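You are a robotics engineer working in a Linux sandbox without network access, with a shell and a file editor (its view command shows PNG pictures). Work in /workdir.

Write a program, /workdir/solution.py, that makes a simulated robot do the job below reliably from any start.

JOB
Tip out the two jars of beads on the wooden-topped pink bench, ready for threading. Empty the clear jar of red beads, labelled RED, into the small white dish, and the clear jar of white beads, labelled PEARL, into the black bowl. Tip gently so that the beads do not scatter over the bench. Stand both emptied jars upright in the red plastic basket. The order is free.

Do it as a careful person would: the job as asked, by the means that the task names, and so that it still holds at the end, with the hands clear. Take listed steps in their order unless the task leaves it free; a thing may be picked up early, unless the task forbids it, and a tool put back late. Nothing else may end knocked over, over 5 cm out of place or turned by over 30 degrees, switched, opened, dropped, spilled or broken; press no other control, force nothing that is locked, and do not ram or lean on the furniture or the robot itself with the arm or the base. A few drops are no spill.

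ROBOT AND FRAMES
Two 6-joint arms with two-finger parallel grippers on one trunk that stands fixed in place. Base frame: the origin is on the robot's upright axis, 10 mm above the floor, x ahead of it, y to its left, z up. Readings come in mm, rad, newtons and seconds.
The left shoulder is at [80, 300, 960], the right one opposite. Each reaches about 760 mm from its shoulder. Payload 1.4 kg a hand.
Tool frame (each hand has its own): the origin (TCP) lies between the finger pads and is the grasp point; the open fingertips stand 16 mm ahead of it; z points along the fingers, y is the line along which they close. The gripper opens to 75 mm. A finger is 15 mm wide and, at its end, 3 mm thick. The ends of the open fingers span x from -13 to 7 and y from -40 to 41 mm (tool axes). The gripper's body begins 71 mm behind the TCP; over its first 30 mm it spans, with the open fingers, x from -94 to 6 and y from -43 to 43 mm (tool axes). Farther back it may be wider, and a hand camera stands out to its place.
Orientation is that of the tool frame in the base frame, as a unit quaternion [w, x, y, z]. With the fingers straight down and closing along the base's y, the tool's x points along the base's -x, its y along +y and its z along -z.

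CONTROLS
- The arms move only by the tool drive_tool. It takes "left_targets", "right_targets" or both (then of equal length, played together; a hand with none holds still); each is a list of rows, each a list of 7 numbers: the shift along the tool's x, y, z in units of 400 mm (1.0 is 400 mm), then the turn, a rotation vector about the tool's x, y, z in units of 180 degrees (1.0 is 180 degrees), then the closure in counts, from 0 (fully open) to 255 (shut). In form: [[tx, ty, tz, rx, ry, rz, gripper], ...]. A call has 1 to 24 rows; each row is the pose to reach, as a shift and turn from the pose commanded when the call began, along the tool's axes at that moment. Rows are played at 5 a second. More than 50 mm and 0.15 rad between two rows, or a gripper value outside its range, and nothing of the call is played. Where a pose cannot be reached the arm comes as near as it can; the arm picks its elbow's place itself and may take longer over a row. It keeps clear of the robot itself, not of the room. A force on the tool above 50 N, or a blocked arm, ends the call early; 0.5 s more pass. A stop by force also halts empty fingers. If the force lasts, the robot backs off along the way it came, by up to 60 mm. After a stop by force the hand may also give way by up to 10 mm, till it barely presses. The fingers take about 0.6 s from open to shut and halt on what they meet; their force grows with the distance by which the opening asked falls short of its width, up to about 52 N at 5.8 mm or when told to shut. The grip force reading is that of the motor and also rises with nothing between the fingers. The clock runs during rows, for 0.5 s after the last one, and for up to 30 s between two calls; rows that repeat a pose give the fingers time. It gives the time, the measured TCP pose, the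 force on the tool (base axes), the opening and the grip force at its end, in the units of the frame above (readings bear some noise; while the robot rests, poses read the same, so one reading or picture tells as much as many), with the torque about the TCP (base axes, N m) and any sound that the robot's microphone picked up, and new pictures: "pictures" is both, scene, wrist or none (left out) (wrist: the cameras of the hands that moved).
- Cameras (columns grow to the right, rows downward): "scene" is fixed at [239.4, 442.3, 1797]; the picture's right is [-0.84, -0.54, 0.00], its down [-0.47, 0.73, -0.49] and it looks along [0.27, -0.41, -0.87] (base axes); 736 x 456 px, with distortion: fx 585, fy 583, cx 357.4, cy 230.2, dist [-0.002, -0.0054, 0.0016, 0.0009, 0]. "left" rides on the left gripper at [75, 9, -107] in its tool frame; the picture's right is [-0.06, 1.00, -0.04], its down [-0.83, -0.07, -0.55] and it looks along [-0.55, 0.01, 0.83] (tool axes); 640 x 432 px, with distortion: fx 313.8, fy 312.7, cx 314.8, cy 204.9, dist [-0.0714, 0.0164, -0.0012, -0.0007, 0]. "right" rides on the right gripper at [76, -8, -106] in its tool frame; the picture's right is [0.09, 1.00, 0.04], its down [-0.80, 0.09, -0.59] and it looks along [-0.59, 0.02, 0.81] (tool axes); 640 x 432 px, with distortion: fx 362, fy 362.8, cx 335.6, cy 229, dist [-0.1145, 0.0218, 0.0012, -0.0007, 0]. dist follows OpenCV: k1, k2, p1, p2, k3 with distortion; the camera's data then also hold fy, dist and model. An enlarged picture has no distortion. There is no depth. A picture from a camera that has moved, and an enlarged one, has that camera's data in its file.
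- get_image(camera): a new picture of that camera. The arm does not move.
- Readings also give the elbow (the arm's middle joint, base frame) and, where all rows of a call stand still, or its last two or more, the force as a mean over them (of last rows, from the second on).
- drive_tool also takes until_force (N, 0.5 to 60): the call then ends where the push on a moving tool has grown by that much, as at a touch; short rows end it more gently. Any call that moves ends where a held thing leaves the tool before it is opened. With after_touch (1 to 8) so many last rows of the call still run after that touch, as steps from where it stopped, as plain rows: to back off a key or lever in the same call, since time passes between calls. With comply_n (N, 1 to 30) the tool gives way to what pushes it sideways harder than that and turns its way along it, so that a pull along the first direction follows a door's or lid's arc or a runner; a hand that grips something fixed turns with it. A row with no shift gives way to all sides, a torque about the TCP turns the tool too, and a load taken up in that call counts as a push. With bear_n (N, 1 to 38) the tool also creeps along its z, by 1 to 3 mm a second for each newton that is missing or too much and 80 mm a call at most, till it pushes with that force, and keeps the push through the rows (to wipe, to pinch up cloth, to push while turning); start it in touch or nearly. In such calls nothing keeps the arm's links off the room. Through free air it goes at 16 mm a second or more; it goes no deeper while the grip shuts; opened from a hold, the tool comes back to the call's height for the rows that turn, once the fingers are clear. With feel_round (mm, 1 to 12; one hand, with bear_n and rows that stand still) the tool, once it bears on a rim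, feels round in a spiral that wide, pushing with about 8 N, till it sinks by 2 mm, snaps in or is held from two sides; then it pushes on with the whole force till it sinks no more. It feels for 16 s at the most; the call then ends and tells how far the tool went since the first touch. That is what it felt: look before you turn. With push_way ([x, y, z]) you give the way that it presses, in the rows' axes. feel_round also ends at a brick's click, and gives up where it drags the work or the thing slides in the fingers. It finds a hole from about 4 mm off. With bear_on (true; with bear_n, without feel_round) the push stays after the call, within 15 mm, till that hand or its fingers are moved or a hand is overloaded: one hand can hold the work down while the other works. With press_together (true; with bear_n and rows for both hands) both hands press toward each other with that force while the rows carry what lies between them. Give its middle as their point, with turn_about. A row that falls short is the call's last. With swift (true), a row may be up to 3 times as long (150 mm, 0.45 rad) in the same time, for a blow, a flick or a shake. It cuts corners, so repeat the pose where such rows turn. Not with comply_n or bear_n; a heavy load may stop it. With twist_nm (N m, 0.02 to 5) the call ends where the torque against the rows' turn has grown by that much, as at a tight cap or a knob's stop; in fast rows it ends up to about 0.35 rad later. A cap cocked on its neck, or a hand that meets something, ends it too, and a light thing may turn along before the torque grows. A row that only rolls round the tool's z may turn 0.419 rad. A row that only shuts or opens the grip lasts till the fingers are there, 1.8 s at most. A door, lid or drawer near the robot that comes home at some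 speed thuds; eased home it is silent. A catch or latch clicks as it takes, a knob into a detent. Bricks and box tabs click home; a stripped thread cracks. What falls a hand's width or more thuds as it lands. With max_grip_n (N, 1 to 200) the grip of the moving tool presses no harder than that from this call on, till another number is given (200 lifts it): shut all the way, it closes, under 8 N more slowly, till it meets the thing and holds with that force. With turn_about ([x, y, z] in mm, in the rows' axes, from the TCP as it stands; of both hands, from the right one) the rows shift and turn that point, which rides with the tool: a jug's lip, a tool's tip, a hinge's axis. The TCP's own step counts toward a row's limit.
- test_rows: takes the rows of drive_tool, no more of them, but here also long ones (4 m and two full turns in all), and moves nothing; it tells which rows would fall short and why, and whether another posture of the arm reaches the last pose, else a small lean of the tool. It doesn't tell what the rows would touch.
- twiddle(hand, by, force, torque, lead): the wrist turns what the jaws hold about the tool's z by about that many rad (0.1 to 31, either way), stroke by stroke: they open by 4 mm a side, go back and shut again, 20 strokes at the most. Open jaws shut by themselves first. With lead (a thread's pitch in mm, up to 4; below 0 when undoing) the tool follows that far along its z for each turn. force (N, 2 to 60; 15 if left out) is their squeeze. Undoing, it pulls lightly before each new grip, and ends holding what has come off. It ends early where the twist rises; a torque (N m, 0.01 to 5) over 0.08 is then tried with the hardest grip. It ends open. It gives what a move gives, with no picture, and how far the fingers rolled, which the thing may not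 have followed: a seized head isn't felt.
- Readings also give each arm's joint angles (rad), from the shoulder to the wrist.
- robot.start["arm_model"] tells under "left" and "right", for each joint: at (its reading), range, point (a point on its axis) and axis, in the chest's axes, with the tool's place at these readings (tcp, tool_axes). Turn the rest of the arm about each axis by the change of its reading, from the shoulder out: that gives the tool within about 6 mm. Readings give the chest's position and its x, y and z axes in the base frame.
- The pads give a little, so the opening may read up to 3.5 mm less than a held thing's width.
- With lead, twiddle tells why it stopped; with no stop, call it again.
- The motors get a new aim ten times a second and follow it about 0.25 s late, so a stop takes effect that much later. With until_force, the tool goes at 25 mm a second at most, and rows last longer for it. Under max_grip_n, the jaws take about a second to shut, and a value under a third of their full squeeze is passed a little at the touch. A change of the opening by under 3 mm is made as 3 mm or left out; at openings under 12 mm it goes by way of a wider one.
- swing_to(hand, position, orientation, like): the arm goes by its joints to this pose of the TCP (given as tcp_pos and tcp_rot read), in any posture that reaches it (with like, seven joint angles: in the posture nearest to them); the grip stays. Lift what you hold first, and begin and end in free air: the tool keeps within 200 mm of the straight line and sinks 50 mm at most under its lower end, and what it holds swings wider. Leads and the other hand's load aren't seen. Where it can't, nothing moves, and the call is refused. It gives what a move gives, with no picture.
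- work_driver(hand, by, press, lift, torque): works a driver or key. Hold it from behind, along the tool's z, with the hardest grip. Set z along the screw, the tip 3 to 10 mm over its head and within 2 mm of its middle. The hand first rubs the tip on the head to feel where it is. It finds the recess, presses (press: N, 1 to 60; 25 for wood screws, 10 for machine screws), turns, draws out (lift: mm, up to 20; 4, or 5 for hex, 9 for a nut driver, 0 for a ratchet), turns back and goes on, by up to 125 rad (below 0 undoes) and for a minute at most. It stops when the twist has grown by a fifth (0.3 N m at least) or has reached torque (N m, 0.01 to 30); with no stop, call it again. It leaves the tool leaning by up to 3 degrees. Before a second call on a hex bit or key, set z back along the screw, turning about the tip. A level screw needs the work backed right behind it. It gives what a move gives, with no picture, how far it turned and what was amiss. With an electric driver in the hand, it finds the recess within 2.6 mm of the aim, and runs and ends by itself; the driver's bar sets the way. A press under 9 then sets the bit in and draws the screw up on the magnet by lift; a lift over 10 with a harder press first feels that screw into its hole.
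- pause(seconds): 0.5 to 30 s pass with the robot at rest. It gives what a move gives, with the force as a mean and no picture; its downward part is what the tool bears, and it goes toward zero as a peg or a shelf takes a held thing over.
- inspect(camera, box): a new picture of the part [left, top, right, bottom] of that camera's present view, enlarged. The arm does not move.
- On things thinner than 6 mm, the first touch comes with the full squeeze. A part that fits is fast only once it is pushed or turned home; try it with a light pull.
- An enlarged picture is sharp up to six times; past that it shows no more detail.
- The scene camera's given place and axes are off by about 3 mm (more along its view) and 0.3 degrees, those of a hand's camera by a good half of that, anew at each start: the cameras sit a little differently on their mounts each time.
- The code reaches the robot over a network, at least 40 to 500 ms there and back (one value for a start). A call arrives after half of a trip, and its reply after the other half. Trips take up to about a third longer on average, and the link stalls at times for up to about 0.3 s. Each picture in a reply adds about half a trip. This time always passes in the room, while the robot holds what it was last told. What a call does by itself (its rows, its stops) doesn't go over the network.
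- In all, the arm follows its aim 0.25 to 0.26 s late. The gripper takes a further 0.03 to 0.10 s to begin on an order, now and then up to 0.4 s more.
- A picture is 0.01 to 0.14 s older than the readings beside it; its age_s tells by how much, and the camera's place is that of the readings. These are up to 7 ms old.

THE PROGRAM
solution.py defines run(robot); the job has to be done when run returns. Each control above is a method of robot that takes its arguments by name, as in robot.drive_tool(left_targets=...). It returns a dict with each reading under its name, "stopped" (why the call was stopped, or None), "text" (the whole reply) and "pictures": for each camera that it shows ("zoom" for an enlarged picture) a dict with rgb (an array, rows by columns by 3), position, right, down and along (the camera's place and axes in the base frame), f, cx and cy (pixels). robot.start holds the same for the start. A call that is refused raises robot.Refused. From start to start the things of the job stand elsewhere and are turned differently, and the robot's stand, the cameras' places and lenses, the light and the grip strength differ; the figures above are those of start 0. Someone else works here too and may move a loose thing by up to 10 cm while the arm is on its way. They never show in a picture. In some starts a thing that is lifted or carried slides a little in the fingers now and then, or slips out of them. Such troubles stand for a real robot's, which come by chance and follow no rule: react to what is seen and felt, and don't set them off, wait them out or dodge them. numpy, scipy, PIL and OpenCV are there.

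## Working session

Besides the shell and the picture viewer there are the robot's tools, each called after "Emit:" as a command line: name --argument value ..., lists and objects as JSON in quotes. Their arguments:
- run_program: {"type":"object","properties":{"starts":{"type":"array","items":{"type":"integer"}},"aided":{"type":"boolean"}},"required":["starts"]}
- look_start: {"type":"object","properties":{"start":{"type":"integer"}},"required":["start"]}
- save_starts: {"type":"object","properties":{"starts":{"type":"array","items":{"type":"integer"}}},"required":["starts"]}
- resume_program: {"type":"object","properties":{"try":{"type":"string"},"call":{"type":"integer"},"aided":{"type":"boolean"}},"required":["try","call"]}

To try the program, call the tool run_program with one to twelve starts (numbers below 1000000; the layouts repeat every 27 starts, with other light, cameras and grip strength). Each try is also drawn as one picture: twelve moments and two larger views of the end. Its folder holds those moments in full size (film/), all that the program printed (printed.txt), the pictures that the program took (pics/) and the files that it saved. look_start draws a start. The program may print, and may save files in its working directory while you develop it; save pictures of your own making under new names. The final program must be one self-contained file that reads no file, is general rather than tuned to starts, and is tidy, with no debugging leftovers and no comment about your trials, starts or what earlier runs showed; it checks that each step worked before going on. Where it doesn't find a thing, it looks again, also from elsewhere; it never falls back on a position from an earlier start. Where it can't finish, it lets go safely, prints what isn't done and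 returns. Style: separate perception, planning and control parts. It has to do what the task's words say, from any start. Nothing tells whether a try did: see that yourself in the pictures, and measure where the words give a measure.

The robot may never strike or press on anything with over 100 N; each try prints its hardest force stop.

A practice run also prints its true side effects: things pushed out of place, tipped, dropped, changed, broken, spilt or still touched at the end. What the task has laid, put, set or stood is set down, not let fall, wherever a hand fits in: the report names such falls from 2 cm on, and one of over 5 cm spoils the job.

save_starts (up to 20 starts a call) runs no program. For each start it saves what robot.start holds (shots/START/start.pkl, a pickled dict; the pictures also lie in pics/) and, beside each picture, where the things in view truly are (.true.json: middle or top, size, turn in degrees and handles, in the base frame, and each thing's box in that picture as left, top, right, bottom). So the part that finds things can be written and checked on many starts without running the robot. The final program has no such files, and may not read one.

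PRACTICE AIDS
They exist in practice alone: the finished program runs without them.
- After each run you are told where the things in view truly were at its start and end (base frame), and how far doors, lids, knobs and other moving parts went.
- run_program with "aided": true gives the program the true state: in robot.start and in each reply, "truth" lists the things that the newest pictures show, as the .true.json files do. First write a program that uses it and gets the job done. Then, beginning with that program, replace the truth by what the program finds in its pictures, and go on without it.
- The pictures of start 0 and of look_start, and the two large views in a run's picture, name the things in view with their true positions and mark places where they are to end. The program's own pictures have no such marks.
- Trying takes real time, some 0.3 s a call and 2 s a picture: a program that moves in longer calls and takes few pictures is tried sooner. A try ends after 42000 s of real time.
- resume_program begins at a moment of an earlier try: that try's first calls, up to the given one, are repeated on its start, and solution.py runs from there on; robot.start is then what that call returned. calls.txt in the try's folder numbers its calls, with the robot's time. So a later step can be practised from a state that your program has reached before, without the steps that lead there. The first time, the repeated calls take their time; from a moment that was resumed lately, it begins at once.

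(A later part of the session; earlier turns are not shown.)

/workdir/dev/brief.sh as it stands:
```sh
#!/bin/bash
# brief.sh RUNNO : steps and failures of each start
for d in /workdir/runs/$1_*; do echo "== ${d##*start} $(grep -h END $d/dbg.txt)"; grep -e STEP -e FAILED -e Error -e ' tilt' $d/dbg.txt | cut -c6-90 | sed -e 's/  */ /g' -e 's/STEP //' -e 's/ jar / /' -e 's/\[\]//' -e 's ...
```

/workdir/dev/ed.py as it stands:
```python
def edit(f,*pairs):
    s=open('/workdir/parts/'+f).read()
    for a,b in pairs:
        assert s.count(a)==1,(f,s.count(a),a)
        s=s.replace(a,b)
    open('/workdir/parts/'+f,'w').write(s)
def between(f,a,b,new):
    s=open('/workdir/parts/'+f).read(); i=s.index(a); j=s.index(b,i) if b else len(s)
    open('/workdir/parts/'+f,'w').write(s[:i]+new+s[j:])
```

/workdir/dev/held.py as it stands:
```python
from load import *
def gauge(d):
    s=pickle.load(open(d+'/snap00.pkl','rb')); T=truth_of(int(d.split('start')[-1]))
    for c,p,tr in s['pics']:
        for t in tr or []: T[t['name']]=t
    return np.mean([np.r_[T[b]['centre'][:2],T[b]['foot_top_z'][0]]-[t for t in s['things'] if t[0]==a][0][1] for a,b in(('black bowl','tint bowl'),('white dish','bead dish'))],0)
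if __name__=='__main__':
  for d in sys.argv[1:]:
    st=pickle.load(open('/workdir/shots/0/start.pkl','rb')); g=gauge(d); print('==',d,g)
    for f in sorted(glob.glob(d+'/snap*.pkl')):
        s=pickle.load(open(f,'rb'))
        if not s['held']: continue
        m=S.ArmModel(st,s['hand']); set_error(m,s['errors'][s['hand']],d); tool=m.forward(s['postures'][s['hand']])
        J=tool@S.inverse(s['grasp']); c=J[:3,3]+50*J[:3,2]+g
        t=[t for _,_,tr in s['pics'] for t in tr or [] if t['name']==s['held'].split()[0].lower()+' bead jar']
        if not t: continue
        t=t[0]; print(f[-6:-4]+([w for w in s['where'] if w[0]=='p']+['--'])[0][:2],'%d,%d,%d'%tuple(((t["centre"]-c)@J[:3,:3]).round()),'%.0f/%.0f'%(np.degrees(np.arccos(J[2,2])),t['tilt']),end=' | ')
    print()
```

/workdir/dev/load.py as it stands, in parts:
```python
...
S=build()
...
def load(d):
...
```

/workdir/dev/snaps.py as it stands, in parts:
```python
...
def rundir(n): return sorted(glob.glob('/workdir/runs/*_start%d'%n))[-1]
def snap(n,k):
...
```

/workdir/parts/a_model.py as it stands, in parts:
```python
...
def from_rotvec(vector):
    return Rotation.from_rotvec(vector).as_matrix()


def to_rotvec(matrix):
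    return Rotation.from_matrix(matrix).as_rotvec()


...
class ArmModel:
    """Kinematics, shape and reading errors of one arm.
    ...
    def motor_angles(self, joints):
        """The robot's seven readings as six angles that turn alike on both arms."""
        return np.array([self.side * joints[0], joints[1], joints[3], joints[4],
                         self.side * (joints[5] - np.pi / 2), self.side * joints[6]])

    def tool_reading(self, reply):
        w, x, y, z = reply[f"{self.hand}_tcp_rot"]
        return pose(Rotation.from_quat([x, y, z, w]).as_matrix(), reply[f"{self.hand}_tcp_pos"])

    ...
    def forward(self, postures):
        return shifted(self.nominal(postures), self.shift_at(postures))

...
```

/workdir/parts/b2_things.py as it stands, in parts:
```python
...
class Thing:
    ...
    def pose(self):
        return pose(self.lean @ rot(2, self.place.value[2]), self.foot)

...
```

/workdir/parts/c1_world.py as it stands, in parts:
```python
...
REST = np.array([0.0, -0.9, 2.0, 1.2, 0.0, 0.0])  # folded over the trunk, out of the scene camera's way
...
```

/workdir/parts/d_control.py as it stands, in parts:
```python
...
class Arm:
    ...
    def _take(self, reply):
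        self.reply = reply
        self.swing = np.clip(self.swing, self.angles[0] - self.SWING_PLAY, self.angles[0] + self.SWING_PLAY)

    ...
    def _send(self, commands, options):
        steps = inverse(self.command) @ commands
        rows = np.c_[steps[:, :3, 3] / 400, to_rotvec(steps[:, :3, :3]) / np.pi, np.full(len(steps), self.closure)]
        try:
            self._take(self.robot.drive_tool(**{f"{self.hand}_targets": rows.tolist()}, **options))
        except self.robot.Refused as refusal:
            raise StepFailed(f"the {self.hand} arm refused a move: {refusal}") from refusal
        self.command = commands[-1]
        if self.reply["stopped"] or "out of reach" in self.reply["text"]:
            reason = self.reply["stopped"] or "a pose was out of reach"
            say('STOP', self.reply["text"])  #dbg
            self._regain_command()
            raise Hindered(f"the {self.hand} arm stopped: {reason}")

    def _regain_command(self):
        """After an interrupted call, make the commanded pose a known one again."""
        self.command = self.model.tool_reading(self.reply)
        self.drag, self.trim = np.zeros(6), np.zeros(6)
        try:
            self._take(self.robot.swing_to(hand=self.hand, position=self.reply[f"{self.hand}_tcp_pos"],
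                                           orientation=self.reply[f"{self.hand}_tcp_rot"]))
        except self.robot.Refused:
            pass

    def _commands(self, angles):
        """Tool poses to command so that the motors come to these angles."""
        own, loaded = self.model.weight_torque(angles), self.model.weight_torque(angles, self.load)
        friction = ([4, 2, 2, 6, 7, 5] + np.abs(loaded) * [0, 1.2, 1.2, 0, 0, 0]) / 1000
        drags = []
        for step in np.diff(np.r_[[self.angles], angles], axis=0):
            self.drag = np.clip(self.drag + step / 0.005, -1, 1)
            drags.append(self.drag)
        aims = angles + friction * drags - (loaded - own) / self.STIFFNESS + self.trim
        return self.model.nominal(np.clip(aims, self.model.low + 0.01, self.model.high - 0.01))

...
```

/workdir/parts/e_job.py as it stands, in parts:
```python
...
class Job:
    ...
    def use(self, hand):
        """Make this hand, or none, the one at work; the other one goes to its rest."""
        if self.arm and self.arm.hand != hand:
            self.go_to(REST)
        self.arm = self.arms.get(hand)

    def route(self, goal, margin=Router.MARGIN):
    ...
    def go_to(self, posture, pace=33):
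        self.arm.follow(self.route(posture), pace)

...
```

Emit:
run_program --starts '[240,267,218,226,227,237]' --aided true

```text
start 240: the program ran to its end; ended at 459 s after 217 calls; force stops 0; side effects: none; picture: runs/016_start240/film.png
truly, at the start (base frame, mm): red bead jar middle [773.0, 5.0, 904.0], turned 134.0 degrees; bead dish middle [429.0, 148.0, 874.0], turned 170.0 degrees; narrow red basket top [427.0, -297.0, 858.0], turned -179.0 degrees; pearl bead jar middle [724.0, -128.0, 904.0], turned -111.0 degrees; tint bowl middle [467.0, -11.0, 882.0], turned 49.0 degrees; plastic basket middle [427.0, -297.0, 884.0], turned -179.0 degrees; spool winder switch middle [583.0, -334.0, 906.0], slid to -0.0 (shut 0.0, open 2.0); lace roll middle [377.0, -523.0, 868.0], turned 167.0 degrees; thread spool winder middle [633.0, -284.0, 955.0], turned -96.0 degrees; bead spoon middle [620.0, 136.0, 861.0], turned 169.0 degrees; spool winder spindle middle [658.0, -337.0, 915.0], turned to -0.0 degrees (shut 0.0, open 360.0); perfume box middle [625.0, 14.0, 917.0], turned 91.0 degrees; lace meter zero key middle [490.0, -664.0, 916.0], slid to -0.0 (shut 0.0, open 2.0); empty spool middle [347.0, -688.0, 880.0], turned 174.0 degrees; thread spool winder cord middle [817.0, -350.0, 874.0]
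truly, at the end (base frame, mm): red bead jar middle [383.0, -212.0, 908.0], turned 112.0 degrees; bead dish middle [429.0, 148.0, 874.0], turned 170.0 degrees; narrow red basket top [427.0, -297.0, 858.0], turned -179.0 degrees; pearl bead jar middle [438.0, -354.0, 908.0], turned -160.0 degrees; tint bowl middle [467.0, -11.0, 882.0], turned 49.0 degrees; plastic basket middle [427.0, -297.0, 884.0], turned -179.0 degrees; lace roll middle [377.0, -523.0, 868.0], turned 167.0 degrees; spool winder switch middle [583.0, -334.0, 906.0], slid to -0.0 (shut 0.0, open 2.0); empty spool middle [352.0, -638.0, 880.0], turned 174.0 degrees
truly, parts that move: spool winder switch slides from 0 (shut) to 2 (open) mm: -0 at the start, -0 to -0 on the way, -0 at the end; spool winder spindle turns from 0 (shut) to 360 (open) degrees: -0 at the start, -0 to -0 on the way, -0 at the end; lace meter zero key slides from 0 (shut) to 2 (open) mm: -0 at the start, -0 to -0 on the way, -0 at the end; orange sequins drawer slides from 0 (shut) to 115 (open) mm: 0 at the start, 0 to 0 on the way, 0 at the end; black sequins drawer slides from 0 (shut) to 115 (open) mm: 0 at the start, 0 to 0 on the way, 0 at the end; white sequins drawer slides from 0 (shut) to 115 (open) mm: 0 at the start, 0 to 0 on the way, 0 at the end; blue sequins drawer slides from 0 (shut) to 115 (open) mm: -0 at the start, -0 to -0 on the way, -0 at the end; purple sequins drawer slides from 0 (shut) to 115 (open) mm: 0 at the start, 0 to 0 on the way, 0 at the end

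start 267: the program ran to its end; ended at 410 s after 180 calls; force stops 0; side effects: none; picture: runs/016_start267/film.png
truly, at the start (base frame, mm): red bead jar middle [773.0, 5.0, 904.0], turned 134.0 degrees; bead dish middle [429.0, 148.0, 874.0], turned 170.0 degrees; narrow red basket top [427.0, -297.0, 858.0], turned -179.0 degrees; pearl bead jar middle [724.0, -128.0, 904.0], turned -111.0 degrees; tint bowl middle [467.0, -11.0, 882.0], turned 49.0 degrees; plastic basket middle [427.0, -297.0, 884.0], turned -179.0 degrees; spool winder switch middle [583.0, -334.0, 906.0], slid to -0.0 (shut 0.0, open 2.0); lace roll middle [377.0, -523.0, 868.0], turned 167.0 degrees; thread spool winder middle [633.0, -284.0, 955.0], turned -96.0 degrees; bead spoon middle [620.0, 136.0, 861.0], turned 169.0 degrees; spool winder spindle middle [658.0, -337.0, 915.0], turned to -0.0 degrees (shut 0.0, open 360.0); lace bench second upper drawer middle [439.0, -473.0, 588.0], slid to 0.0 (shut 0.0, open 340.0); perfume box middle [625.0, 14.0, 917.0], turned 91.0 degrees; lace meter zero key middle [490.0, -664.0, 916.0], slid to -0.0 (shut 0.0, open 2.0); thread spool winder cord middle [817.0, -350.0, 874.0]
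truly, at the end (base frame, mm): red bead jar middle [425.0, -242.0, 908.0], turned 86.0 degrees; bead dish middle [429.0, 148.0, 874.0], turned 170.0 degrees; narrow red basket top [427.0, -297.0, 858.0], turned -179.0 degrees; pearl bead jar middle [438.0, -351.0, 908.0], turned -134.0 degrees; tint bowl middle [467.0, -11.0, 882.0], turned 49.0 degrees; plastic basket middle [427.0, -297.0, 884.0], turned -179.0 degrees; lace roll middle [377.0, -523.0, 868.0], turned 167.0 degrees; spool winder switch middle [583.0, -334.0, 906.0], slid to -0.0 (shut 0.0, open 2.0); empty spool middle [352.0, -638.0, 880.0], turned 174.0 degrees
truly, parts that move: spool winder switch slides from 0 (shut) to 2 (open) mm: -0 at the start, -0 to -0 on the way, -0 at the end; spool winder spindle turns from 0 (shut) to 360 (open) degrees: -0 at the start, -0 to -0 on the way, -0 at the end; lace bench second upper drawer slides from 0 (shut) to 340 (open) mm: 0 at the start, 0 to 0 on the way, 0 at the end; lace meter zero key slides from 0 (shut) to 2 (open) mm: -0 at the start, -0 to -0 on the way, -0 at the end; orange sequins drawer slides from 0 (shut) to 115 (open) mm: 0 at the start, 0 to 0 on the way, 0 at the end; white sequins drawer slides from 0 (shut) to 115 (open) mm: 0 at the start, 0 to 0 on the way, 0 at the end; rose sequins drawer slides from 0 (shut) to 115 (open) mm: -0 at the start, -0 to -0 on the way, -0 at the end; purple sequins drawer slides from 0 (shut) to 115 (open) mm: 0 at the start, 0 to 0 on the way, 0 at the end

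start 218: the program ran to its end; ended at 370 s after 176 calls; force stops 0; side effects: none; picture: runs/016_start218/film.png
truly, at the start (base frame, mm): red bead jar middle [804.0, 231.0, 893.0], turned -154.0 degrees; bead dish middle [447.0, 229.0, 863.0], turned 92.0 degrees; narrow red basket top [385.0, -97.0, 847.0], turned 14.0 degrees; pearl bead jar middle [744.0, 167.0, 893.0], turned -85.0 degrees; tint bowl middle [576.0, 207.0, 871.0], turned 128.0 degrees; lace roll middle [396.0, -356.0, 858.0], turned 136.0 degrees; empty spool middle [371.0, -477.0, 870.0], turned 175.0 degrees; plastic basket middle [385.0, -97.0, 871.0], turned 14.0 degrees; empty spool middle [366.0, -527.0, 870.0], turned 175.0 degrees; lace meter zero key middle [509.0, -502.0, 905.0], slid to -0.0 (shut 0.0, open 2.0); bead spoon middle [621.0, 308.0, 850.0], turned 160.0 degrees; spool winder switch middle [599.0, -172.0, 895.0], slid to -0.0 (shut 0.0, open 2.0); lace bench second upper drawer middle [457.0, -312.0, 577.0], slid to 0.0 (shut 0.0, open 340.0); thread cone middle [352.0, -686.0, 906.0], turned 175.0 degrees; thread spool winder middle [649.0, -121.0, 944.0], turned -95.0 degrees; spool winder spindle middle [675.0, -173.0, 903.0], turned to -0.0 degrees (shut 0.0, open 360.0)
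truly, at the end (base frame, mm): red bead jar middle [424.0, -163.0, 897.0], turned 167.0 degrees; bead dish middle [447.0, 229.0, 863.0], turned 92.0 degrees; narrow red basket top [385.0, -97.0, 847.0], turned 14.0 degrees; pearl bead jar middle [394.0, -30.0, 897.0], turned -146.0 degrees; tint bowl middle [576.0, 207.0, 871.0], turned 128.0 degrees; lace roll middle [396.0, -356.0, 858.0], turned 136.0 degrees; empty spool middle [371.0, -477.0, 870.0], turned 175.0 degrees; empty spool middle [366.0, -527.0, 870.0], turned 175.0 degrees; plastic basket middle [385.0, -97.0, 871.0], turned 14.0 degrees; card core middle [350.0, -596.0, 870.0], turned 175.0 degrees; lace meter zero key middle [509.0, -502.0, 905.0], slid to -0.0 (shut 0.0, open 2.0)
truly, parts that move: lace meter zero key slides from 0 (shut) to 2 (open) mm: -0 at the start, -0 to -0 on the way, -0 at the end; spool winder switch slides from 0 (shut) to 2 (open) mm: -0 at the start, -0 to -0 on the way, -0 at the end; lace bench second upper drawer slides from 0 (shut) to 340 (open) mm: 0 at the start, 0 to 0 on the way, 0 at the end; spool winder spindle turns from 0 (shut) to 360 (open) degrees: -0 at the start, -0 to -0 on the way, -0 at the end; lace winder crank turns from 0 (shut) to 360 (open) degrees: 0 at the start, 0 to 0 on the way, 0 at the end; orange sequins drawer slides from 0 (shut) to 115 (open) mm: -0 at the start, -0 to -0 on the way, -0 at the end; rose sequins drawer slides from 0 (shut) to 115 (open) mm: 0 at the start, 0 to 0 on the way, 0 at the end; white sequins drawer slides from 0 (shut) to 115 (open) mm: 0 at the start, 0 to 0 on the way, 0 at the end

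start 226: the program ran to its end; ended at 504 s after 274 calls; force stops 0; side effects: none; picture: runs/016_start226/film.png
truly, at the start (base frame, mm): red bead jar middle [816.0, 160.0, 908.0], turned 149.0 degrees; bead dish middle [446.0, 156.0, 878.0], turned 8.0 degrees; narrow red basket top [521.0, -290.0, 862.0], turned 177.0 degrees; pearl bead jar middle [718.0, 24.0, 908.0], turned 175.0 degrees; tint bowl middle [479.0, -54.0, 886.0], turned -141.0 degrees; plastic basket middle [521.0, -290.0, 888.0], turned 177.0 degrees; lace roll middle [463.0, -503.0, 873.0], turned -158.0 degrees; bangle set middle [578.0, 77.0, 913.0], turned 93.0 degrees; bead spoon middle [671.0, 149.0, 865.0], turned 174.0 degrees; empty spool middle [471.0, -610.0, 885.0], turned 151.0 degrees; spool winder switch middle [660.0, -311.0, 910.0], slid to -0.0 (shut 0.0, open 2.0); lace bench second upper drawer middle [526.0, -460.0, 592.0], slid to 0.0 (shut 0.0, open 340.0); thread spool winder middle [706.0, -257.0, 959.0], turned -92.0 degrees; empty spool middle [450.0, -680.0, 885.0], turned 178.0 degrees; spool winder spindle middle [735.0, -308.0, 919.0], turned to -0.0 degrees (shut 0.0, open 360.0); lace meter zero key middle [591.0, -646.0, 920.0], slid to -0.0 (shut 0.0, open 2.0)
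truly, at the end (base frame, mm): red bead jar middle [493.0, -235.0, 912.0], turned 121.0 degrees; bead dish middle [446.0, 156.0, 878.0], turned 8.0 degrees; narrow red basket top [521.0, -290.0, 862.0], turned 177.0 degrees; pearl bead jar middle [522.0, -365.0, 912.0], turned 174.0 degrees; tint bowl middle [479.0, -54.0, 886.0], turned -141.0 degrees; plastic basket middle [521.0, -290.0, 888.0], turned 177.0 degrees; lace roll middle [463.0, -503.0, 873.0], turned -158.0 degrees
truly, parts that move: spool winder switch slides from 0 (shut) to 2 (open) mm: -0 at the start, -0 to -0 on the way, -0 at the end; lace bench second upper drawer slides from 0 (shut) to 340 (open) mm: 0 at the start, 0 to 0 on the way, 0 at the end; spool winder spindle turns from 0 (shut) to 360 (open) degrees: -0 at the start, -0 to -0 on the way, -0 at the end; lace meter zero key slides from 0 (shut) to 2 (open) mm: -0 at the start, -0 to -0 on the way, -0 at the end; black sequins drawer slides from 0 (shut) to 115 (open) mm: -0 at the start, -0 to -0 on the way, -0 at the end; gold sequins drawer slides from 0 (shut) to 115 (open) mm: 0 at the start, 0 to 0 on the way, 0 at the end; blue sequins drawer slides from 0 (shut) to 115 (open) mm: 0 at the start, 0 to 0 on the way, 0 at the end; white sequins drawer slides from 0 (shut) to 115 (open) mm: 0 at the start, 0 to 0 on the way, 0 at the end
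Planning anew: the right arm stopped: stopped in row 7 (right hand): the held thing left the tool; the commanded pose is now the measured one.
Planning anew: the PEARL jar has slipped out of the fingers.
Planning anew: the fingers did not get around the RED jar.
Planning anew: the left arm stopped: a pose was out of reach.
Planning anew: the left arm stopped: stopped in row 6 (left hand): the held thing left the tool; the commanded pose is now the measured one.
Planning anew: the RED jar has slipped out of the fingers.

start 227: the program ran to its end; ended at 368 s after 177 calls; force stops 0; side effects: none; picture: runs/016_start227/film.png
truly, at the start (base frame, mm): red bead jar middle [821.0, 286.0, 897.0], turned 160.0 degrees; bead dish middle [512.0, 17.0, 867.0], turned 89.0 degrees; narrow red basket top [512.0, -204.0, 851.0], turned -161.0 degrees; pearl bead jar middle [605.0, 87.0, 897.0], turned 58.0 degrees; tint bowl middle [462.0, 152.0, 874.0], turned 104.0 degrees; bead spoon middle [622.0, 242.0, 854.0], turned -166.0 degrees; plastic basket middle [512.0, -204.0, 877.0], turned -161.0 degrees; lace roll middle [499.0, -437.0, 861.0], turned 178.0 degrees; empty spool middle [531.0, -529.0, 873.0], turned 146.0 degrees; spool winder switch middle [667.0, -220.0, 899.0], slid to -0.0 (shut 0.0, open 2.0); empty spool middle [505.0, -613.0, 873.0], turned -174.0 degrees; lace bench second upper drawer middle [553.0, -385.0, 581.0], slid to 0.0 (shut 0.0, open 340.0); thread spool winder middle [706.0, -161.0, 948.0], turned -84.0 degrees; lace meter zero key middle [641.0, -562.0, 909.0], slid to -0.0 (shut 0.0, open 2.0); card core middle [502.0, -684.0, 875.0], turned -174.0 degrees; spool winder spindle middle [741.0, -208.0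, 907.0], turned to -0.0 degrees (shut 0.0, open 360.0)
truly, at the end (base frame, mm): red bead jar middle [515.0, -127.0, 901.0], turned 167.0 degrees; bead dish middle [512.0, 17.0, 867.0], turned 89.0 degrees; pearl bead jar middle [487.0, -233.0, 901.0], turned 86.0 degrees; tint bowl middle [462.0, 152.0, 874.0], turned 104.0 degrees; plastic basket middle [512.0, -204.0, 877.0], turned -161.0 degrees; lace roll middle [499.0, -437.0, 861.0], turned 178.0 degrees; empty spool middle [531.0, -529.0, 873.0], turned 146.0 degrees
truly, parts that move: spool winder switch slides from 0 (shut) to 2 (open) mm: -0 at the start, -0 to -0 on the way, -0 at the end; lace bench second upper drawer slides from 0 (shut) to 340 (open) mm: 0 at the start, 0 to 0 on the way, 0 at the end; lace meter zero key slides from 0 (shut) to 2 (open) mm: -0 at the start, -0 to -0 on the way, -0 at the end; spool winder spindle turns from 0 (shut) to 360 (open) degrees: -0 at the start, -0 to -0 on the way, -0 at the end; orange sequins drawer slides from 0 (shut) to 115 (open) mm: 0 at the start, 0 to 0 on the way, 0 at the end; rose sequins drawer slides from 0 (shut) to 115 (open) mm: 0 at the start, 0 to 0 on the way, 0 at the end; silver sequins drawer slides from 0 (shut) to 115 (open) mm: 0 at the start, 0 to 0 on the way, 0 at the end; gold sequins drawer slides from 0 (shut) to 115 (open) mm: 0 at the start, 0 to 0 on the way, 0 at the end

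start 237: the program ran to its end; ended at 477 s after 240 calls; force stops 0; side effects: none; picture: runs/016_start237/film.png
truly, at the start (base frame, mm): red bead jar middle [683.0, -18.0, 900.0], turned 155.0 degrees; bead dish middle [460.0, 140.0, 870.0], turned 6.0 degrees; narrow red basket top [449.0, -290.0, 854.0], turned 171.0 degrees; pearl bead jar middle [796.0, 64.0, 900.0], turned 91.0 degrees; tint bowl middle [444.0, -53.0, 878.0], turned -179.0 degrees; plastic basket middle [449.0, -290.0, 880.0], turned 171.0 degrees; lace roll middle [437.0, -538.0, 864.0], turned -178.0 degrees; spool winder switch middle [636.0, -333.0, 902.0], slid to -0.0 (shut 0.0, open 2.0); thread spool winder middle [685.0, -282.0, 952.0], turned -95.0 degrees; lotion pump bottle middle [560.0, 30.0, 930.0], turned -6.0 degrees; bead spoon middle [659.0, 116.0, 857.0], turned -141.0 degrees; spool winder spindle middle [711.0, -334.0, 911.0], turned to -0.0 degrees (shut 0.0, open 360.0); empty spool middle [444.0, -653.0, 878.0], turned -165.0 degrees; lace bench second upper drawer middle [493.0, -473.0, 584.0], slid to 0.0 (shut 0.0, open 340.0); empty spool middle [404.0, -689.0, 878.0], turned 175.0 degrees; lace meter zero key middle [547.0, -663.0, 912.0], slid to -0.0 (shut 0.0, open 2.0)
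truly, at the end (base frame, mm): red bead jar middle [486.0, -219.0, 904.0], turned 75.0 degrees; bead dish middle [460.0, 140.0, 870.0], turned 6.0 degrees; narrow red basket top [449.0, -290.0, 854.0], turned 171.0 degrees; pearl bead jar middle [442.0, -345.0, 904.0], turned 44.0 degrees; tint bowl middle [444.0, -53.0, 878.0], turned -179.0 degrees; plastic basket middle [449.0, -290.0, 880.0], turned 171.0 degrees; lace roll middle [437.0, -538.0, 864.0], turned -178.0 degrees
truly, parts that move: spool winder switch slides from 0 (shut) to 2 (open) mm: -0 at the start, -0 to -0 on the way, -0 at the end; spool winder spindle turns from 0 (shut) to 360 (open) degrees: -0 at the start, -0 to -0 on the way, -0 at the end; lace bench second upper drawer slides from 0 (shut) to 340 (open) mm: 0 at the start, 0 to 0 on the way, 0 at the end; lace meter zero key slides from 0 (shut) to 2 (open) mm: -0 at the start, -0 to -0 on the way, -0 at the end; silver sequins drawer slides from 0 (shut) to 115 (open) mm: 0 at the start, 0 to 0 on the way, 0 at the end; winder spindle turns from 0 (shut) to 360 (open) degrees: 0 at the start, 0 to 0 on the way, 0 at the end; white sequins drawer slides from 0 (shut) to 115 (open) mm: 0 at the start, 0 to 0 on the way, 0 at the end; black sequins drawer slides from 0 (shut) to 115 (open) mm: 0 at the start, 0 to 0 on the way, 0 at the end
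```

```bash
cd /workdir; cp -r parts dev/parts_v5; dev/brief.sh 016; grep -B12 -A45 'did not get around' runs/016_start226/dbg.txt | grep -v -e _tcp -e wrist_ -e chest -e elbow -e opening -e grasp_force -e right_joint | cut -c1-200
```

```text
== 218  822 END MB 671 cpu 108
38 PEARL pick l 1.09 p15 h88 s0 r698 y27|58 PEARL pour l 0.99 p14 h93 s-2 [ 72. -36.]| tilt 126|78 PEARL stow l 0.16 p14 h91 s-1 r466 y0|95 RED pick l 1.08 p18 h92 s18 r748 y-6|112 RED set down l 0.93 p18 h91 s16 r657 y-48|123 RED pick l 0.55 p30 h88 s0 r659 y-18|139 RED pour l 0.52 p29 h92 s1 [240. 18.]| tilt 125|156 RED stow l 0.14 p30 h89 s5 r587 y36|
== 226 1084 END MB 652 cpu 127
39 PEARL pick r 1.03 p15 h88 s0 r735 y6|FAILED the right arm stopped: stopped in row 7 (right hand): the held thing left the |FAILED the PEARL has slipped out of the fingers|71 PEARL pick r 0.80 p20 h78 s0 r725 y9|89 PEARL pour r 0.51 p20 h78 s1 [120. -18.]| tilt 125|107 PEARL stow r 0.10 p21 h79 s-2 r463 y36|124 RED pick l 2.14 p12 h92 s18 r769 y0|FAILED the fingers did not get around the RED jar|145 RED pick l 2.35 p12 h92 s22 r769 y-12|FAILED the left arm stopped: a pose was out of reach|162 RED pick l 2.64 p12 h92 s18 r769 y0|175 RED set down l 1.91 p11 h91 s18 r506 y-12|190 RED pick l 0.22 p20 h88 s0 r511 y-36|203 RED pour l 0.18 p20 h88 s0 [252. 18.]|FAILED the left arm stopped: stopped in row 6 (left hand): the held thing left the to|FAILED the RED has slipped out of the fingers|219 RED pick l 0.22 p20 h88 s0 r516 y-27|235 RED pour l 0.19 p20 h88 s-1 [252. 18.]| tilt 124|254 RED stow l 0.02 p20 h89 s-2 r687 y12|
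== 227  801 END MB 654 cpu 94
38 PEARL pick l 0.30 p20 h88 s0 r584 y-36|56 PEARL pour l 0.23 p20 h89 s1 [252. 18.]| tilt 126|74 PEARL stow l 0.05 p19 h89 s1 r681 y24|90 RED pick l 1.77 p15 h92 s18 r759 y0|112 RED set down l 1.62 p13 h91 s23 r681 y12|126 RED pick l 0.91 p20 h78 s0 r685 y-18|140 RED pour l 0.55 p19 h76 s2 [240. 36.]| tilt 124|160 RED stow l 0.11 p20 h77 s0 r621 y24|
== 237 1090 END MB 654 cpu 139
37 RED pick r 1.12 p35 h88 s0 r682 y6|54 RED set down r 0.92 p35 h88 s1 r525 y-24|70 RED pick l 0.56 p25 h78 s0 r639 y48|89 RED pour l 0.27 p23 h76 s6 [252. 18.]| tilt 123|108 RED stow l 0.16 p25 h78 s2 r677 y12|124 PEARL pick l 3.40 p15 h92 s25 r773 y0|140 PEARL set down l 1.92 p16 h91 s25 r687 y-24|155 PEARL pick l 1.49 p30 h88 s0 r690 y-18|169 PEARL set down l 1.12 p28 h87 s6 r629 y-12|187 PEARL pick r 0.71 p20 h88 s0 r502 y-33|204 PEARL pour r 0.36 p21 h89 s1 [132. -18.]| tilt 125|222 PEARL stow r 0.05 p19 h88 s4 r383 y-12|
== 240 1005 END MB 652 cpu 102
40 PEARL pick r 1.68 p30 h88 s0 r684 y-9|59 PEARL set down r 0.69 p29 h86 s5 r526 y-36|76 PEARL pick r 0.35 p20 h88 s0 r528 y-15|92 PEARL pour r 0.28 p19 h89 s1 [120. -18.]| tilt 124|108 PEARL stow r 0.04 p22 h89 s-1 r368 y-24|127 RED pick l 5.61 p9 h92 s18 r769 y-15|147 RED set down l 2.51 p7 h93 s19 r621 y36|166 RED pick l 0.23 p20 h88 s0 r624 y42|180 RED pour l 0.18 p19 h87 s0 [ 60. -18.]| tilt 126|200 RED stow l 0.04 p17 h88 s-2 r620 y0|
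== 267  896 END MB 649 cpu 82
42 PEARL pick r 1.01 p25 h88 s0 r689 y-18|60 PEARL pour r 0.37 p24 h85 s3 [120. -18.]| tilt 125|79 PEARL stow r 0.03 p27 h85 s2 r373 y-24|96 RED pick l 5.63 p12 h92 s22 r773 y-9|115 RED set down l 1.90 p10 h93 s27 r623 y24|128 RED pick l 0.23 p20 h88 s0 r622 y39|144 RED pour l 0.16 p18 h86 s1 [ 60. -18.]| tilt 124|161 RED stow l 0.01 p23 h86 s-0 r654 y-12|
 533 STEP 124 RED jar pick l 2.14 p12 h92 s18 r769 y0 @816,161
 533 route 40.0 [18. 15.] 2
 544 route 40.0 [17. 13.] 2
 553   snap 16 128
 554   left? RED jar 0.85 0.85 [ 0.53 -0.45]
 561   snap 17 132
 561   servo [ 0.53  0.98 -3.88] 0.34
 565   servo [-0.62 -0.46 -1.64] 0.33
 569   servo [ 0.06  0.33 -0.26] 0.31
 572   servo [-0.22  0.21 -0.17] 0.31
 578   snap 18 142
 578   at [-15.65   0.03 106.11] [-18.   0.  92.] bend 0.26421131232068906
 583 FAILED the fingers did not get around the RED jar
 588 STEP 145 RED jar pick l 2.35 p12 h92 s22 r769 y-12 @816,162
 588 route 40.0 [22. 13.] 2
 604   snap 19 150
 604   servo [ 0.05 -0.53 -4.61] 0.29
 608   servo [ 0.13 -0.16 -1.4 ] 0.33
 612   servo [ 0.04  0.11 -0.21] 0.29
 616   servo [-0.01  0.2  -0.16] 0.29
 622 STOP t: 297.1
left_joint angles: [0.126, 1.328, 0.0, 0.318, 0.052, 1.302, -0.105]
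left hand out of reach, approached as far as the arm can: row 1 (row 1: the arm is stretched; short by 11.0 mm and 0.017 rad)
left joints allow a turn about the tool's z of: [1.92, -0.175]
 625 FAILED the left arm stopped: a pose was out of reach
 634 STEP 162 RED jar pick l 2.64 p12 h92 s18 r769 y0 @816,161
 634 route 40.0 [16. 13.] 6
 647   snap 20 164
 648   servo [ 0.29 -0.1  -4.42] 0.36
 652   servo [-0.44  0.19 -1.18] 0.34
 656   servo [ 0.36  0.39 -0.78] 0.33
 659   servo [-0.19 -0.13  0.57] 0.31
 661   snap 21 171
 661   at [-17.7    0.1   90.71] [-18.   0.  92.] bend 0.2922113123206891
 666   grip 69.9
 671   seat [-0.16  0.36  1.5   0.42] 0.34 69.9
 671   snap 22 174
 677 STEP 175 RED jar set down l 1.91 p11 h91 s18 r506 y-12 @546,162
 677 route 10.0 [19. 11.] 12
 713   seat [-0.07 -0.14  1.56 -0.77] 0.35 69.7
 727   lower [10.7  7.2  3.5 -0.5 -0.6 -1.5]
```

View /workdir/runs/016_start226/film.png

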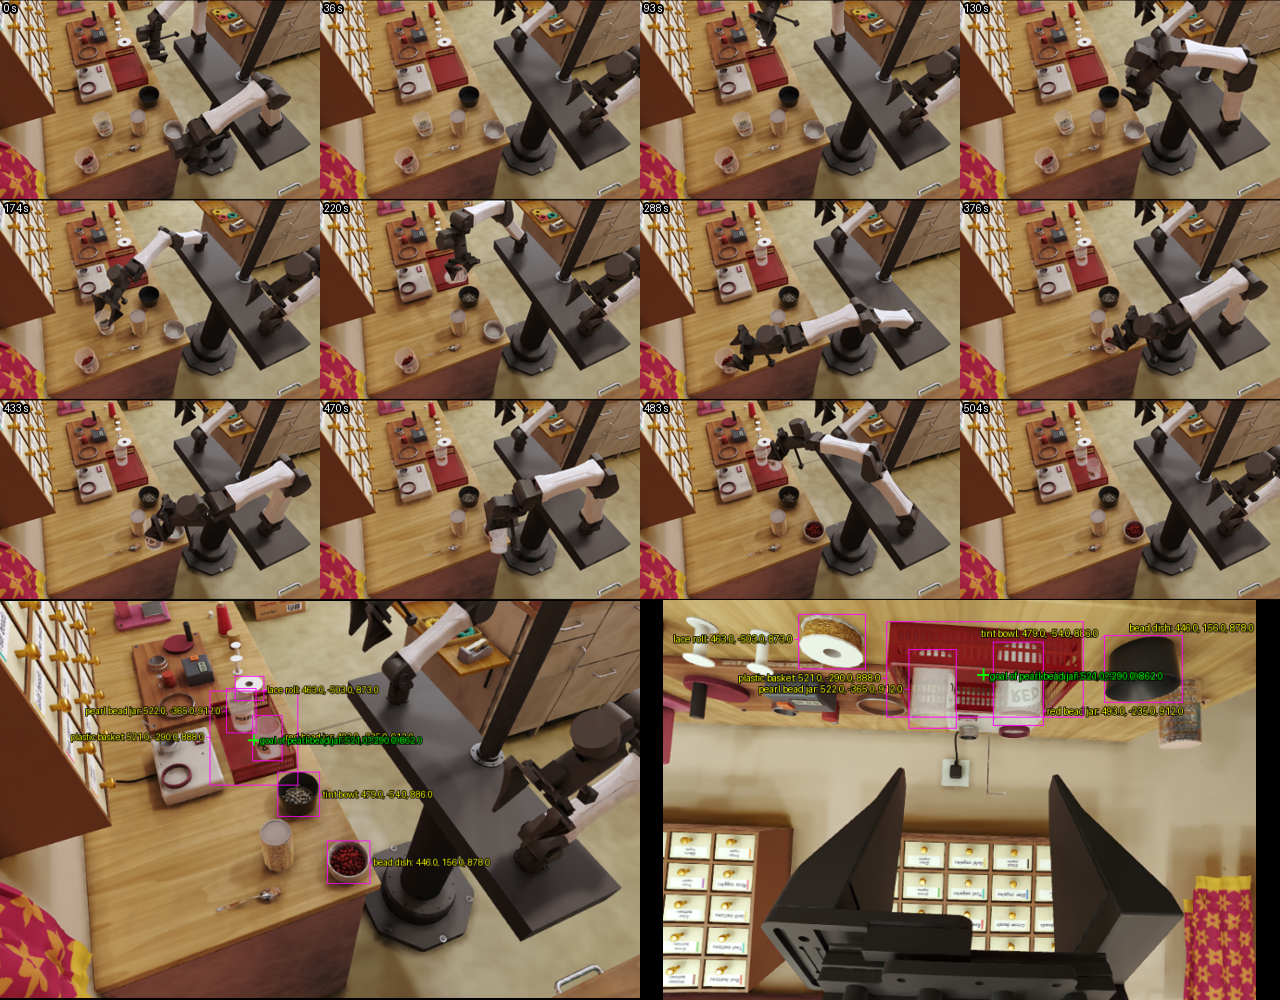

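```bash
cd /workdir/dev && cat > t49.py <<'EOF'
from snaps import *
n,a,b=map(int,sys.argv[1:4]); log=pickle.load(open(rundir(n)+'/log.pkl','rb')); o=snap(n,0)
for i in range(a,b):
    nm,k,r=log[i]
    if nm!='drive_tool': continue
    h='left' if 'left_targets' in k else 'right'; m=o.models[h]; w=r.get('want'); rows=np.array(k[h+'_targets']); q=m.motor_angles(r[h+'_joint angles'])
    print(i,len(rows),'q',(q*1000).round().astype(int),'last',(rows[-1,:6]*np.r_[[400]*3,[180]*3]).round(1),*(('err',(m.forward(w[1])-m.forward(w[0]))[:3,3].round(1),'lag',((w[0]-w[1])*1000).round().astype(int),'trim',(w[2]*1000).round().astype(int),'drag',w[3].round(1)) if w else ()))
EOF
python3 t49.py 226 128 162 | sed 's/  */ /g'
```

```text
129 11 q [-185 1091 764 -98 -3 47] last [ 73.1 -30.8 106.6 1.4 -6.5 0.7] err [2.1 4.1 1.8] lag [ -5 -13 38 -32 4 0] trim [ 1 -7 29 -15 0 -3] drag [-1. 1. -1. -1. -1. -0.1]
130 2 q [-192 1089 780 -115 -3 49] last [-15.5 -2.5 -6. 0.5 -1.1 0. ] err [ 1. -0.8 -0.6] lag [ 2 -11 22 -15 4 -2] trim [ 1 -10 30 -18 2 -4] drag [-1. -1. 1. -1. -0.2 -0.2]
133 4 q [-182 1168 672 -99 5 49] last [26. 8. 15.6 -0.2 0.9 -0.3] err [ 3. -0.1 3.1] lag [ -1 -18 40 -13 -2 -2] trim [ 1 -15 30 -17 0 -5] drag [ 0.8 1. -1. -0.4 0.9 -0.5]
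135 3 q [-187 1218 585 -65 11 47] last [ 5.3 -8.5 6.2 0.3 0.2 -0. ] err [ 2.6 -0.5 8.8] lag [ -2 -15 54 -27 -9 0] trim [ 0 -16 30 -20 -4 -4] drag [-0.7 1. -1. 1. 0.3 -1. ]
137 4 q [-190 1311 426 0 -3 47] last [ 4.3 0.6 7.6 -0.6 -0.2 0. ] err [ 3.2 -0.7 8.8] lag [ 1 -38 99 -49 5 0] trim [ 0 -19 30 -23 -1 -4] drag [-1. 1. -1. 1. -1. -1.]
139 2 q [-188 1288 469 -23 -7 47] last [-23.2 5.5 -5. -0.6 -2.1 -0.1] err [ 2.6 -0. 10.6] lag [ 0 -18 64 -30 3 -1] trim [ 1 -18 30 -24 0 -5] drag [-0.3 -1. 1. -1. -1. -1. ]
140 2 q [-187 1274 475 -33 -5 47] last [ 0.5 0.4 0.2 0.2 -0. -0. ] err [ 3. -0.4 20.3] lag [ 0 -4 58 -20 1 -1] trim [ 1 -12 30 -23 0 -5] drag [-0. -1. 1. -1. -0.5 -1. ]
141 3 q [-187 1269 504 -51 -5 45] last [ 5.6 -0.6 0.8 0.1 0.5 -0. ] err [ 2.3 -0.4 14.1] lag [ 0 1 29 -2 1 1] trim [ 1 -7 30 -19 1 -5] drag [-0. -0.9 1. -1. -0.3 -1. ]
143 4 q [-187 1269 504 -51 -5 45] last [ 0. 0. -0. -0. 0. -0.]
144 7 q [-190 1063 813 -154 -5 45] last [-26.9 -0.5 -27.5 0. -1.1 0. ] err [ 1.2 -0. 2.9] lag [ 0 -6 22 -16 0 0] trim [ 2 -8 30 -22 0 -4] drag [-0.3 -1. 1. -1. -0.4 -1. ]
145 6 q [-115 1127 695 -72 272 108] last [25.8 12.7 7.1 12.2 2.5 2.8] err [2.2 0.2 4.1] lag [ 0 -10 30 -11 1 -2] trim [ 2 -10 30 -22 1 -5] drag [ 1. 1. -1. 1. 1. 1.]
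146 2 q [-120 1124 700 -73 276 110] last [-21.2 -6.6 -4. 0.4 -1.8 0.4] err [ 1.5 -0.3 4.2] lag [ 0 -7 25 -10 -3 -4] trim [ 1 -11 30 -22 0 -7] drag [-0.1 -1. 1. -1. 1. 0.6]
147 2 q [-120 1122 695 -72 274 106] last [-0.6 0.3 -0. -0.3 -0. -0.3] err [ 2. -0.2 7.7] lag [ 0 -5 30 -11 -1 0] trim [ 1 -11 30 -22 -1 -6] drag [-0.2 -1. 1. -1. 0.3 -0.3]
148 2 q [-120 1122 695 -73 274 106] last [ 0.3 -0.1 0.2 -0.1 0. 0. ] err [ 2. -0.2 8. ] lag [ 0 -5 30 -10 -1 0] trim [ 1 -11 30 -22 -1 -6] drag [-0.3 -1. 1. -1. 0. -0.3]
151 5 q [-124 1187 616 -61 271 106] last [28.8 -2.1 14.6 -0.2 1.1 -0.3] err [ 2.6 -0.3 9.3] lag [ 0 -11 44 -18 -2 -1] trim [ 1 -11 30 -22 -2 -6] drag [-1. 1. -1. -1. -1. -0.5]
153 4 q [-129 1250 527 -38 260 103] last [ 6.8 -0.5 6.5 -0. 0. -0.1] err [ 3.6 -1.1 8.6] lag [ 2 -23 64 -23 6 1] trim [ 2 -14 30 -21 2 -5] drag [-1. 1. -1. -0.8 -1. -0.8]
155 4 q [-126 1379 283 84 267 105] last [ 6.8 3.7 4.2 0.2 0.5 -0.1] err [ 3.8 -1. 9.6] lag [ 0 -92 214 -111 -2 -1] trim [ 3 -23 30 -27 3 -4] drag [-0.2 1. -1. 1. -0.1 -0.6]
157 2 q [-122 1319 394 23 276 105] last [-28.5 4.9 -6.4 -0.1 -2.6 0.8] err [ 2.6 -1.3 14.8] lag [ 0 -30 100 -49 -7 0] trim [ 3 -21 30 -29 0 -3] drag [ 0.6 -1. 1. -1. 0.4 -0.6]
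158 3 q [-124 1330 340 47 269 105] last [ 1.1 -2.3 1.2 -0.3 0.1 0.1] err [ 4.2 -0.4 26.9] lag [ 0 -41 154 -73 0 0] trim [ 2 -16 30 -30 2 -2] drag [-0.1 -1. 1. -1. -0.9 -0.6]
159 4 q [-126 1328 318 52 269 105] last [ 2.9 -1.4 0.8 0.2 0.2 0. ]
161 4 q [-126 1330 318 52 269 106] last [ 0. 0. 0. -0. 0. 0.]
```

```bash
cd /workdir/dev && cat > t50.py <<'EOF'
from snaps import *
for n,h in ((226,'left'),(203,'right'),(214,'right')):
  log=pickle.load(open(rundir(n)+'/log.pkl','rb')); m=S.ArmModel(log[0][2],h)
  for hyp in (0,1):
    cmd=m.tool_reading(log[0][2]); E=[]; after=False
    for i,(nm,k,r) in enumerate(log):
        if nm=='swing_to' and k['hand']==h:
            w,x,y,z=k['orientation']; cmd=S.pose(S.Rotation.from_quat([x,y,z,w]).as_matrix(),k['position'])
            if after: break
        if nm!='drive_tool': continue
        if h+'_targets' in k:
            row=np.array(k[h+'_targets'][-1]); cmd=cmd@S.pose(S.from_rotvec(row[3:6]*np.pi),row[:3]*400)
            if after: t=m.tool_reading(r); E.append(np.r_[(t-cmd)[:3,3],S.to_rotvec(t[:3,:3]@cmd[:3,:3].T)*1000])
        elif r['stopped']:
            after=True
            if hyp: cmd=m.tool_reading(r)
    print(n,h,hyp,len(E),np.median(E,0))
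EOF
python3 t50.py
```

```text
226 left 0 29 [ 3.07 -0.24  4.89  5.46 -7.82 -3.58]
226 left 1 29 [ 0.12  0.38 -1.14 -1.56  5.83  2.38]
203 right 0 38 [-2.62  0.09 -0.41 -1.56 12.82 -3.04]
203 right 1 38 [-1.13  0.17  1.15 -1.58  2.73  1.  ]
214 right 0 20 [ 0.7  -1.63  0.91  0.74  3.47 -3.69]
214 right 1 20 [-0.65 -0.32  1.91 -2.49  2.8   0.83]
```

```bash
cd /workdir/dev && cat > /tmp/e11.py <<'EOF'
from ed import *
between('d_control.py','    def _regain_command(self):','    def _commands(','''    def regain_command(self):
        """Make the commanded pose a known one; an interrupted call of either arm resets it."""
        self.command = self.model.tool_reading(self.reply)
        self.drag, self.trim = np.zeros(6), np.zeros(6)
        position, orientation, joints = (self.reply[f"{self.hand}_{key}"] for key in ("tcp_pos", "tcp_rot", "joint angles"))
        with suppress(self.robot.Refused):
            self._take(self.robot.swing_to(hand=self.hand, position=position, orientation=orientation, like=joints))

'''.replace('position, orientation, joints = (','place, turn, joints = (').replace('position=position, orientation=orientation','position=place, orientation=turn'))
edit('d_control.py',('self._regain_command()','self.regain_command()'))
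edit('e_job.py',('''        if self.arm and self.arm.hand != hand:
            self.go_to(REST)
        self.arm = self.arms.get(hand)
''','''        if self.arm is self.arms.get(hand):
            return
        if self.arm:
            self.go_to(REST)
        self.arm = self.arms.get(hand)
        if self.arm:
            self.arm.regain_command()
'''))
EOF
PYTHONPATH=. python3 /tmp/e11.py; python3 t49.py 227 94 112 | sed 's/  */ /g';  python3 t49.py 267 100 115 | sed 's/  */ /g'; grep -h '  at ' ../runs/016_*/dbg.txt | cut -c6-75 | sed 's/  */ /g' | tr '\n' '|'
```

```text
94 9 q [ -28 1134 688 61 -31 -19] last [11.5 93.9 60.2 4.2 -2.2 0.5] err [1.9 1.3 2.4] lag [-1 -6 15 -1 1 -4] trim [-1 -4 4 1 0 -1] drag [ 1. 1. -1. -1. 1. 1.]
95 2 q [ -33 1134 716 56 -24 -21] last [-4.3 -8.4 -4.6 0.6 0.1 -0.1] err [-1.4 0.1 -9.5] lag [ -1 -6 -13 4 -6 -2] trim [-2 -8 -1 2 -3 -2] drag [-0.3 -0.2 1. -1. 1. 0.3]
96 2 q [ -35 1124 700 61 -28 -23] last [-21.9 -0.1 -5.2 -0.4 -2.1 -0.2] err [ 0.2 -0.6 4. ] lag [ 0 4 3 -1 -2 0] trim [-1 -6 0 1 -3 -1] drag [-0.6 -1. -1. -0.1 -0.1 -0.1]
97 2 q [ -31 1124 696 63 -29 -23] last [14. 8.1 3.8 -0.7 1.3 -0.1] err [ 0.6 -0.5 5.4] lag [ 0 4 7 -3 -1 0] trim [ 0 -3 2 1 -3 -1] drag [ 0.5 -0.2 -0.4 -0.3 -0.4 -0. ]
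100 3 q [ -21 1175 621 96 -22 -23] last [16.6 6.5 9.4 0.4 1.7 0.1] err [ 0.5 -1.1 -1.9] lag [ 2 -6 4 0 2 3] trim [ 0 -5 3 2 -2 0] drag [ 1. 1. -1. 1. 1. 0.6]
102 2 q [ -19 1215 559 120 -21 -23] last [ 3.6 0.4 5.7 0. -0. 0.2] err [-0.5 0.5 -0.5] lag [-1 2 -3 -2 1 3] trim [ 0 -4 2 0 -1 2] drag [ 1. 1. -1. 1. 1. 1.]
104 3 q [ -24 1276 456 159 -19 -21] last [ 3.4 -8.1 5.8 0.6 -0.1 0.3] err [0.1 0.5 0.5] lag [-1 -2 6 -5 -2 1] trim [-1 -4 2 -1 -2 2] drag [-0.3 1. -1. 1. 1. 1. ]
106 3 q [ -19 1311 415 162 -14 -19] last [ 4.6 6.3 4.5 -0.4 -0. -0.1] err [-0.5 -1.1 -0.6] lag [ 0 8 -21 16 -5 -1] trim [-1 -4 1 1 -4 1] drag [ 0.6 1. -1. 1. 1. 1. ]
109 7 q [ -19 1337 358 194 -14 -17] last [ 0. -0. 0. 0. -0. -0.]
110 7 q [ -19 1258 389 246 -14 -16] last [-65.2 1.2 -27.1 0.1 -4.2 0. ] err [-1.7 -0.9 4. ] lag [ 2 4 17 -31 1 -1] trim [ 0 2 0 -8 -4 1] drag [ 0.9 -1. 1. 1. 1. 1. ]
101 10 q [-358 1087 808 -155 170 73] last [ 28.9 26.1 116.7 10.2 -13.1 13.6] err [-1.1 -3.6 -1.7] lag [ 6 -2 -4 9 3 2] trim [-1 -3 2 -1 -4 1] drag [ 1. 1. -1. -1. 1. 1.]
102 2 q [-354 1087 808 -155 171 73] last [-4. 1.9 -2.3 -0.1 0.2 -0. ] err [-0. -1.1 -1.7] lag [ 2 -2 -4 9 2 2] trim [ 0 -5 1 3 -3 2] drag [ 1. 0.5 -1. 0.9 1. 1. ]
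105 4 q [-353 1143 740 -143 171 73] last [15.8 -1.2 10. 0.2 0.6 -0. ] err [ 0. 0.5 -0.5] lag [-1 3 -9 9 1 2] trim [-1 -4 -1 5 -2 2] drag [ 0.8 1. -1. 1. 1. 1. ]
107 3 q [-360 1183 684 -124 173 79] last [ 5.8 -8.1 7. 0.6 0. 0.1] err [-0.7 0.1 0.4] lag [ 0 6 -10 3 -2 -4] trim [-1 -2 -4 5 -3 0] drag [-0.6 1. -1. 1. 1. 1. ]
109 3 q [-354 1269 539 -70 175 75] last [ 3.5 9. 6.2 -0.7 0. -0.5] err [ 0.5 -0.7 -1.6] lag [ 0 -7 4 7 -3 0] trim [-1 -5 -2 8 -4 0] drag [ 0.6 1. -1. 1. 0.7 0.1]
112 7 q [-354 1279 527 -77 175 75] last [0. 0. 0. 0. 0. 0.]
113 7 q [-361 1168 620 -63 170 75] last [-68.4 -8.3 -18.5 0.2 -5.3 1. ] err [-0.5 1.2 7.6] lag [ -1 7 20 -28 2 -1] trim [-2 1 2 -1 -3 0] drag [-1. -1. 1. -0.8 0.1 0. ]
 at [ 0.88 0.9 92.7 ] [-0. 0. 88.] bend 0.5939159428518218| at [-18.18 -1.24 90.65] [-18. 0. 92.] bend 0.3079159428518219| at [ 0.61 0.35 90.61] [-0. 0. 88.] bend 0.6619159428518219| at [-1.21 -0.83 88.41] [-0. 0. 88.] bend 0.4131843473519987| at [-2.02 -1.14 78.33] [-0. 0. 78.] bend 0.35218434735199866| at [-15.65 0.03 106.11] [-18. 0. 92.] bend 0.26421131232068906| at [-17.7 0.1 90.71] [-18. 0. 92.] bend 0.2922113123206891| at [ 0.56 -0.65 89.47] [-0. 0. 88.] bend 1.7172113123206891| at [ 0.72 -1.02 88.19] [-0. 0. 88.] bend 1.765211312320689| at [ 1.07 0.15 88.35] [-0. 0. 88.] bend 1.1979254291660333| at [-20.5 -0.96 90.91] [-18. 0. 92.] bend 0.17492542916603332| at [ 0.4 -0.33 77.85] [-0. 0. 78.] bend 0.6849254291660334| at [-0.85 -0.97 87.18] [-0. 0. 88.] bend 0.22744614440457261| at [-1.79 -0.03 77.66] [-0. 0. 78.] bend 0.6426329951804794| at [-25.16 -0.21 91.25] [-25. 0. 92.] bend 0.3376329951804794| at [-0.64 0.07 88.34] [-0. 0. 88.] bend 0.39463299518047945| at [-0.36 0.97 88.23] [-0. 0. 88.] bend 1.7634461444045726| at [-2.3 1.26 88.99] [-0. 0. 88.] bend 0.7160080070851895|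 at [ 0.88 -0.35 89.85] [-0. 0. 88.] bend 1.8630080070851898| at [-18.32 -0.58 92.57] [-18. 0. 92.] bend 0.31962204870882616| at [ 0.22 -0.76 88.36] [-0. 0. 88.] bend 0.9776220487088261| at [-0.17 -0.36 86.94] [-0. 0. 88.] bend 0.8278795145145974| at [-20.45 1.67 92.26] [-22. 0. 92.] bend 0.2991053237696043| at [ 0.63 0.58 86.75] [-0. 0. 88.] bend 1.0241053237696043|
```

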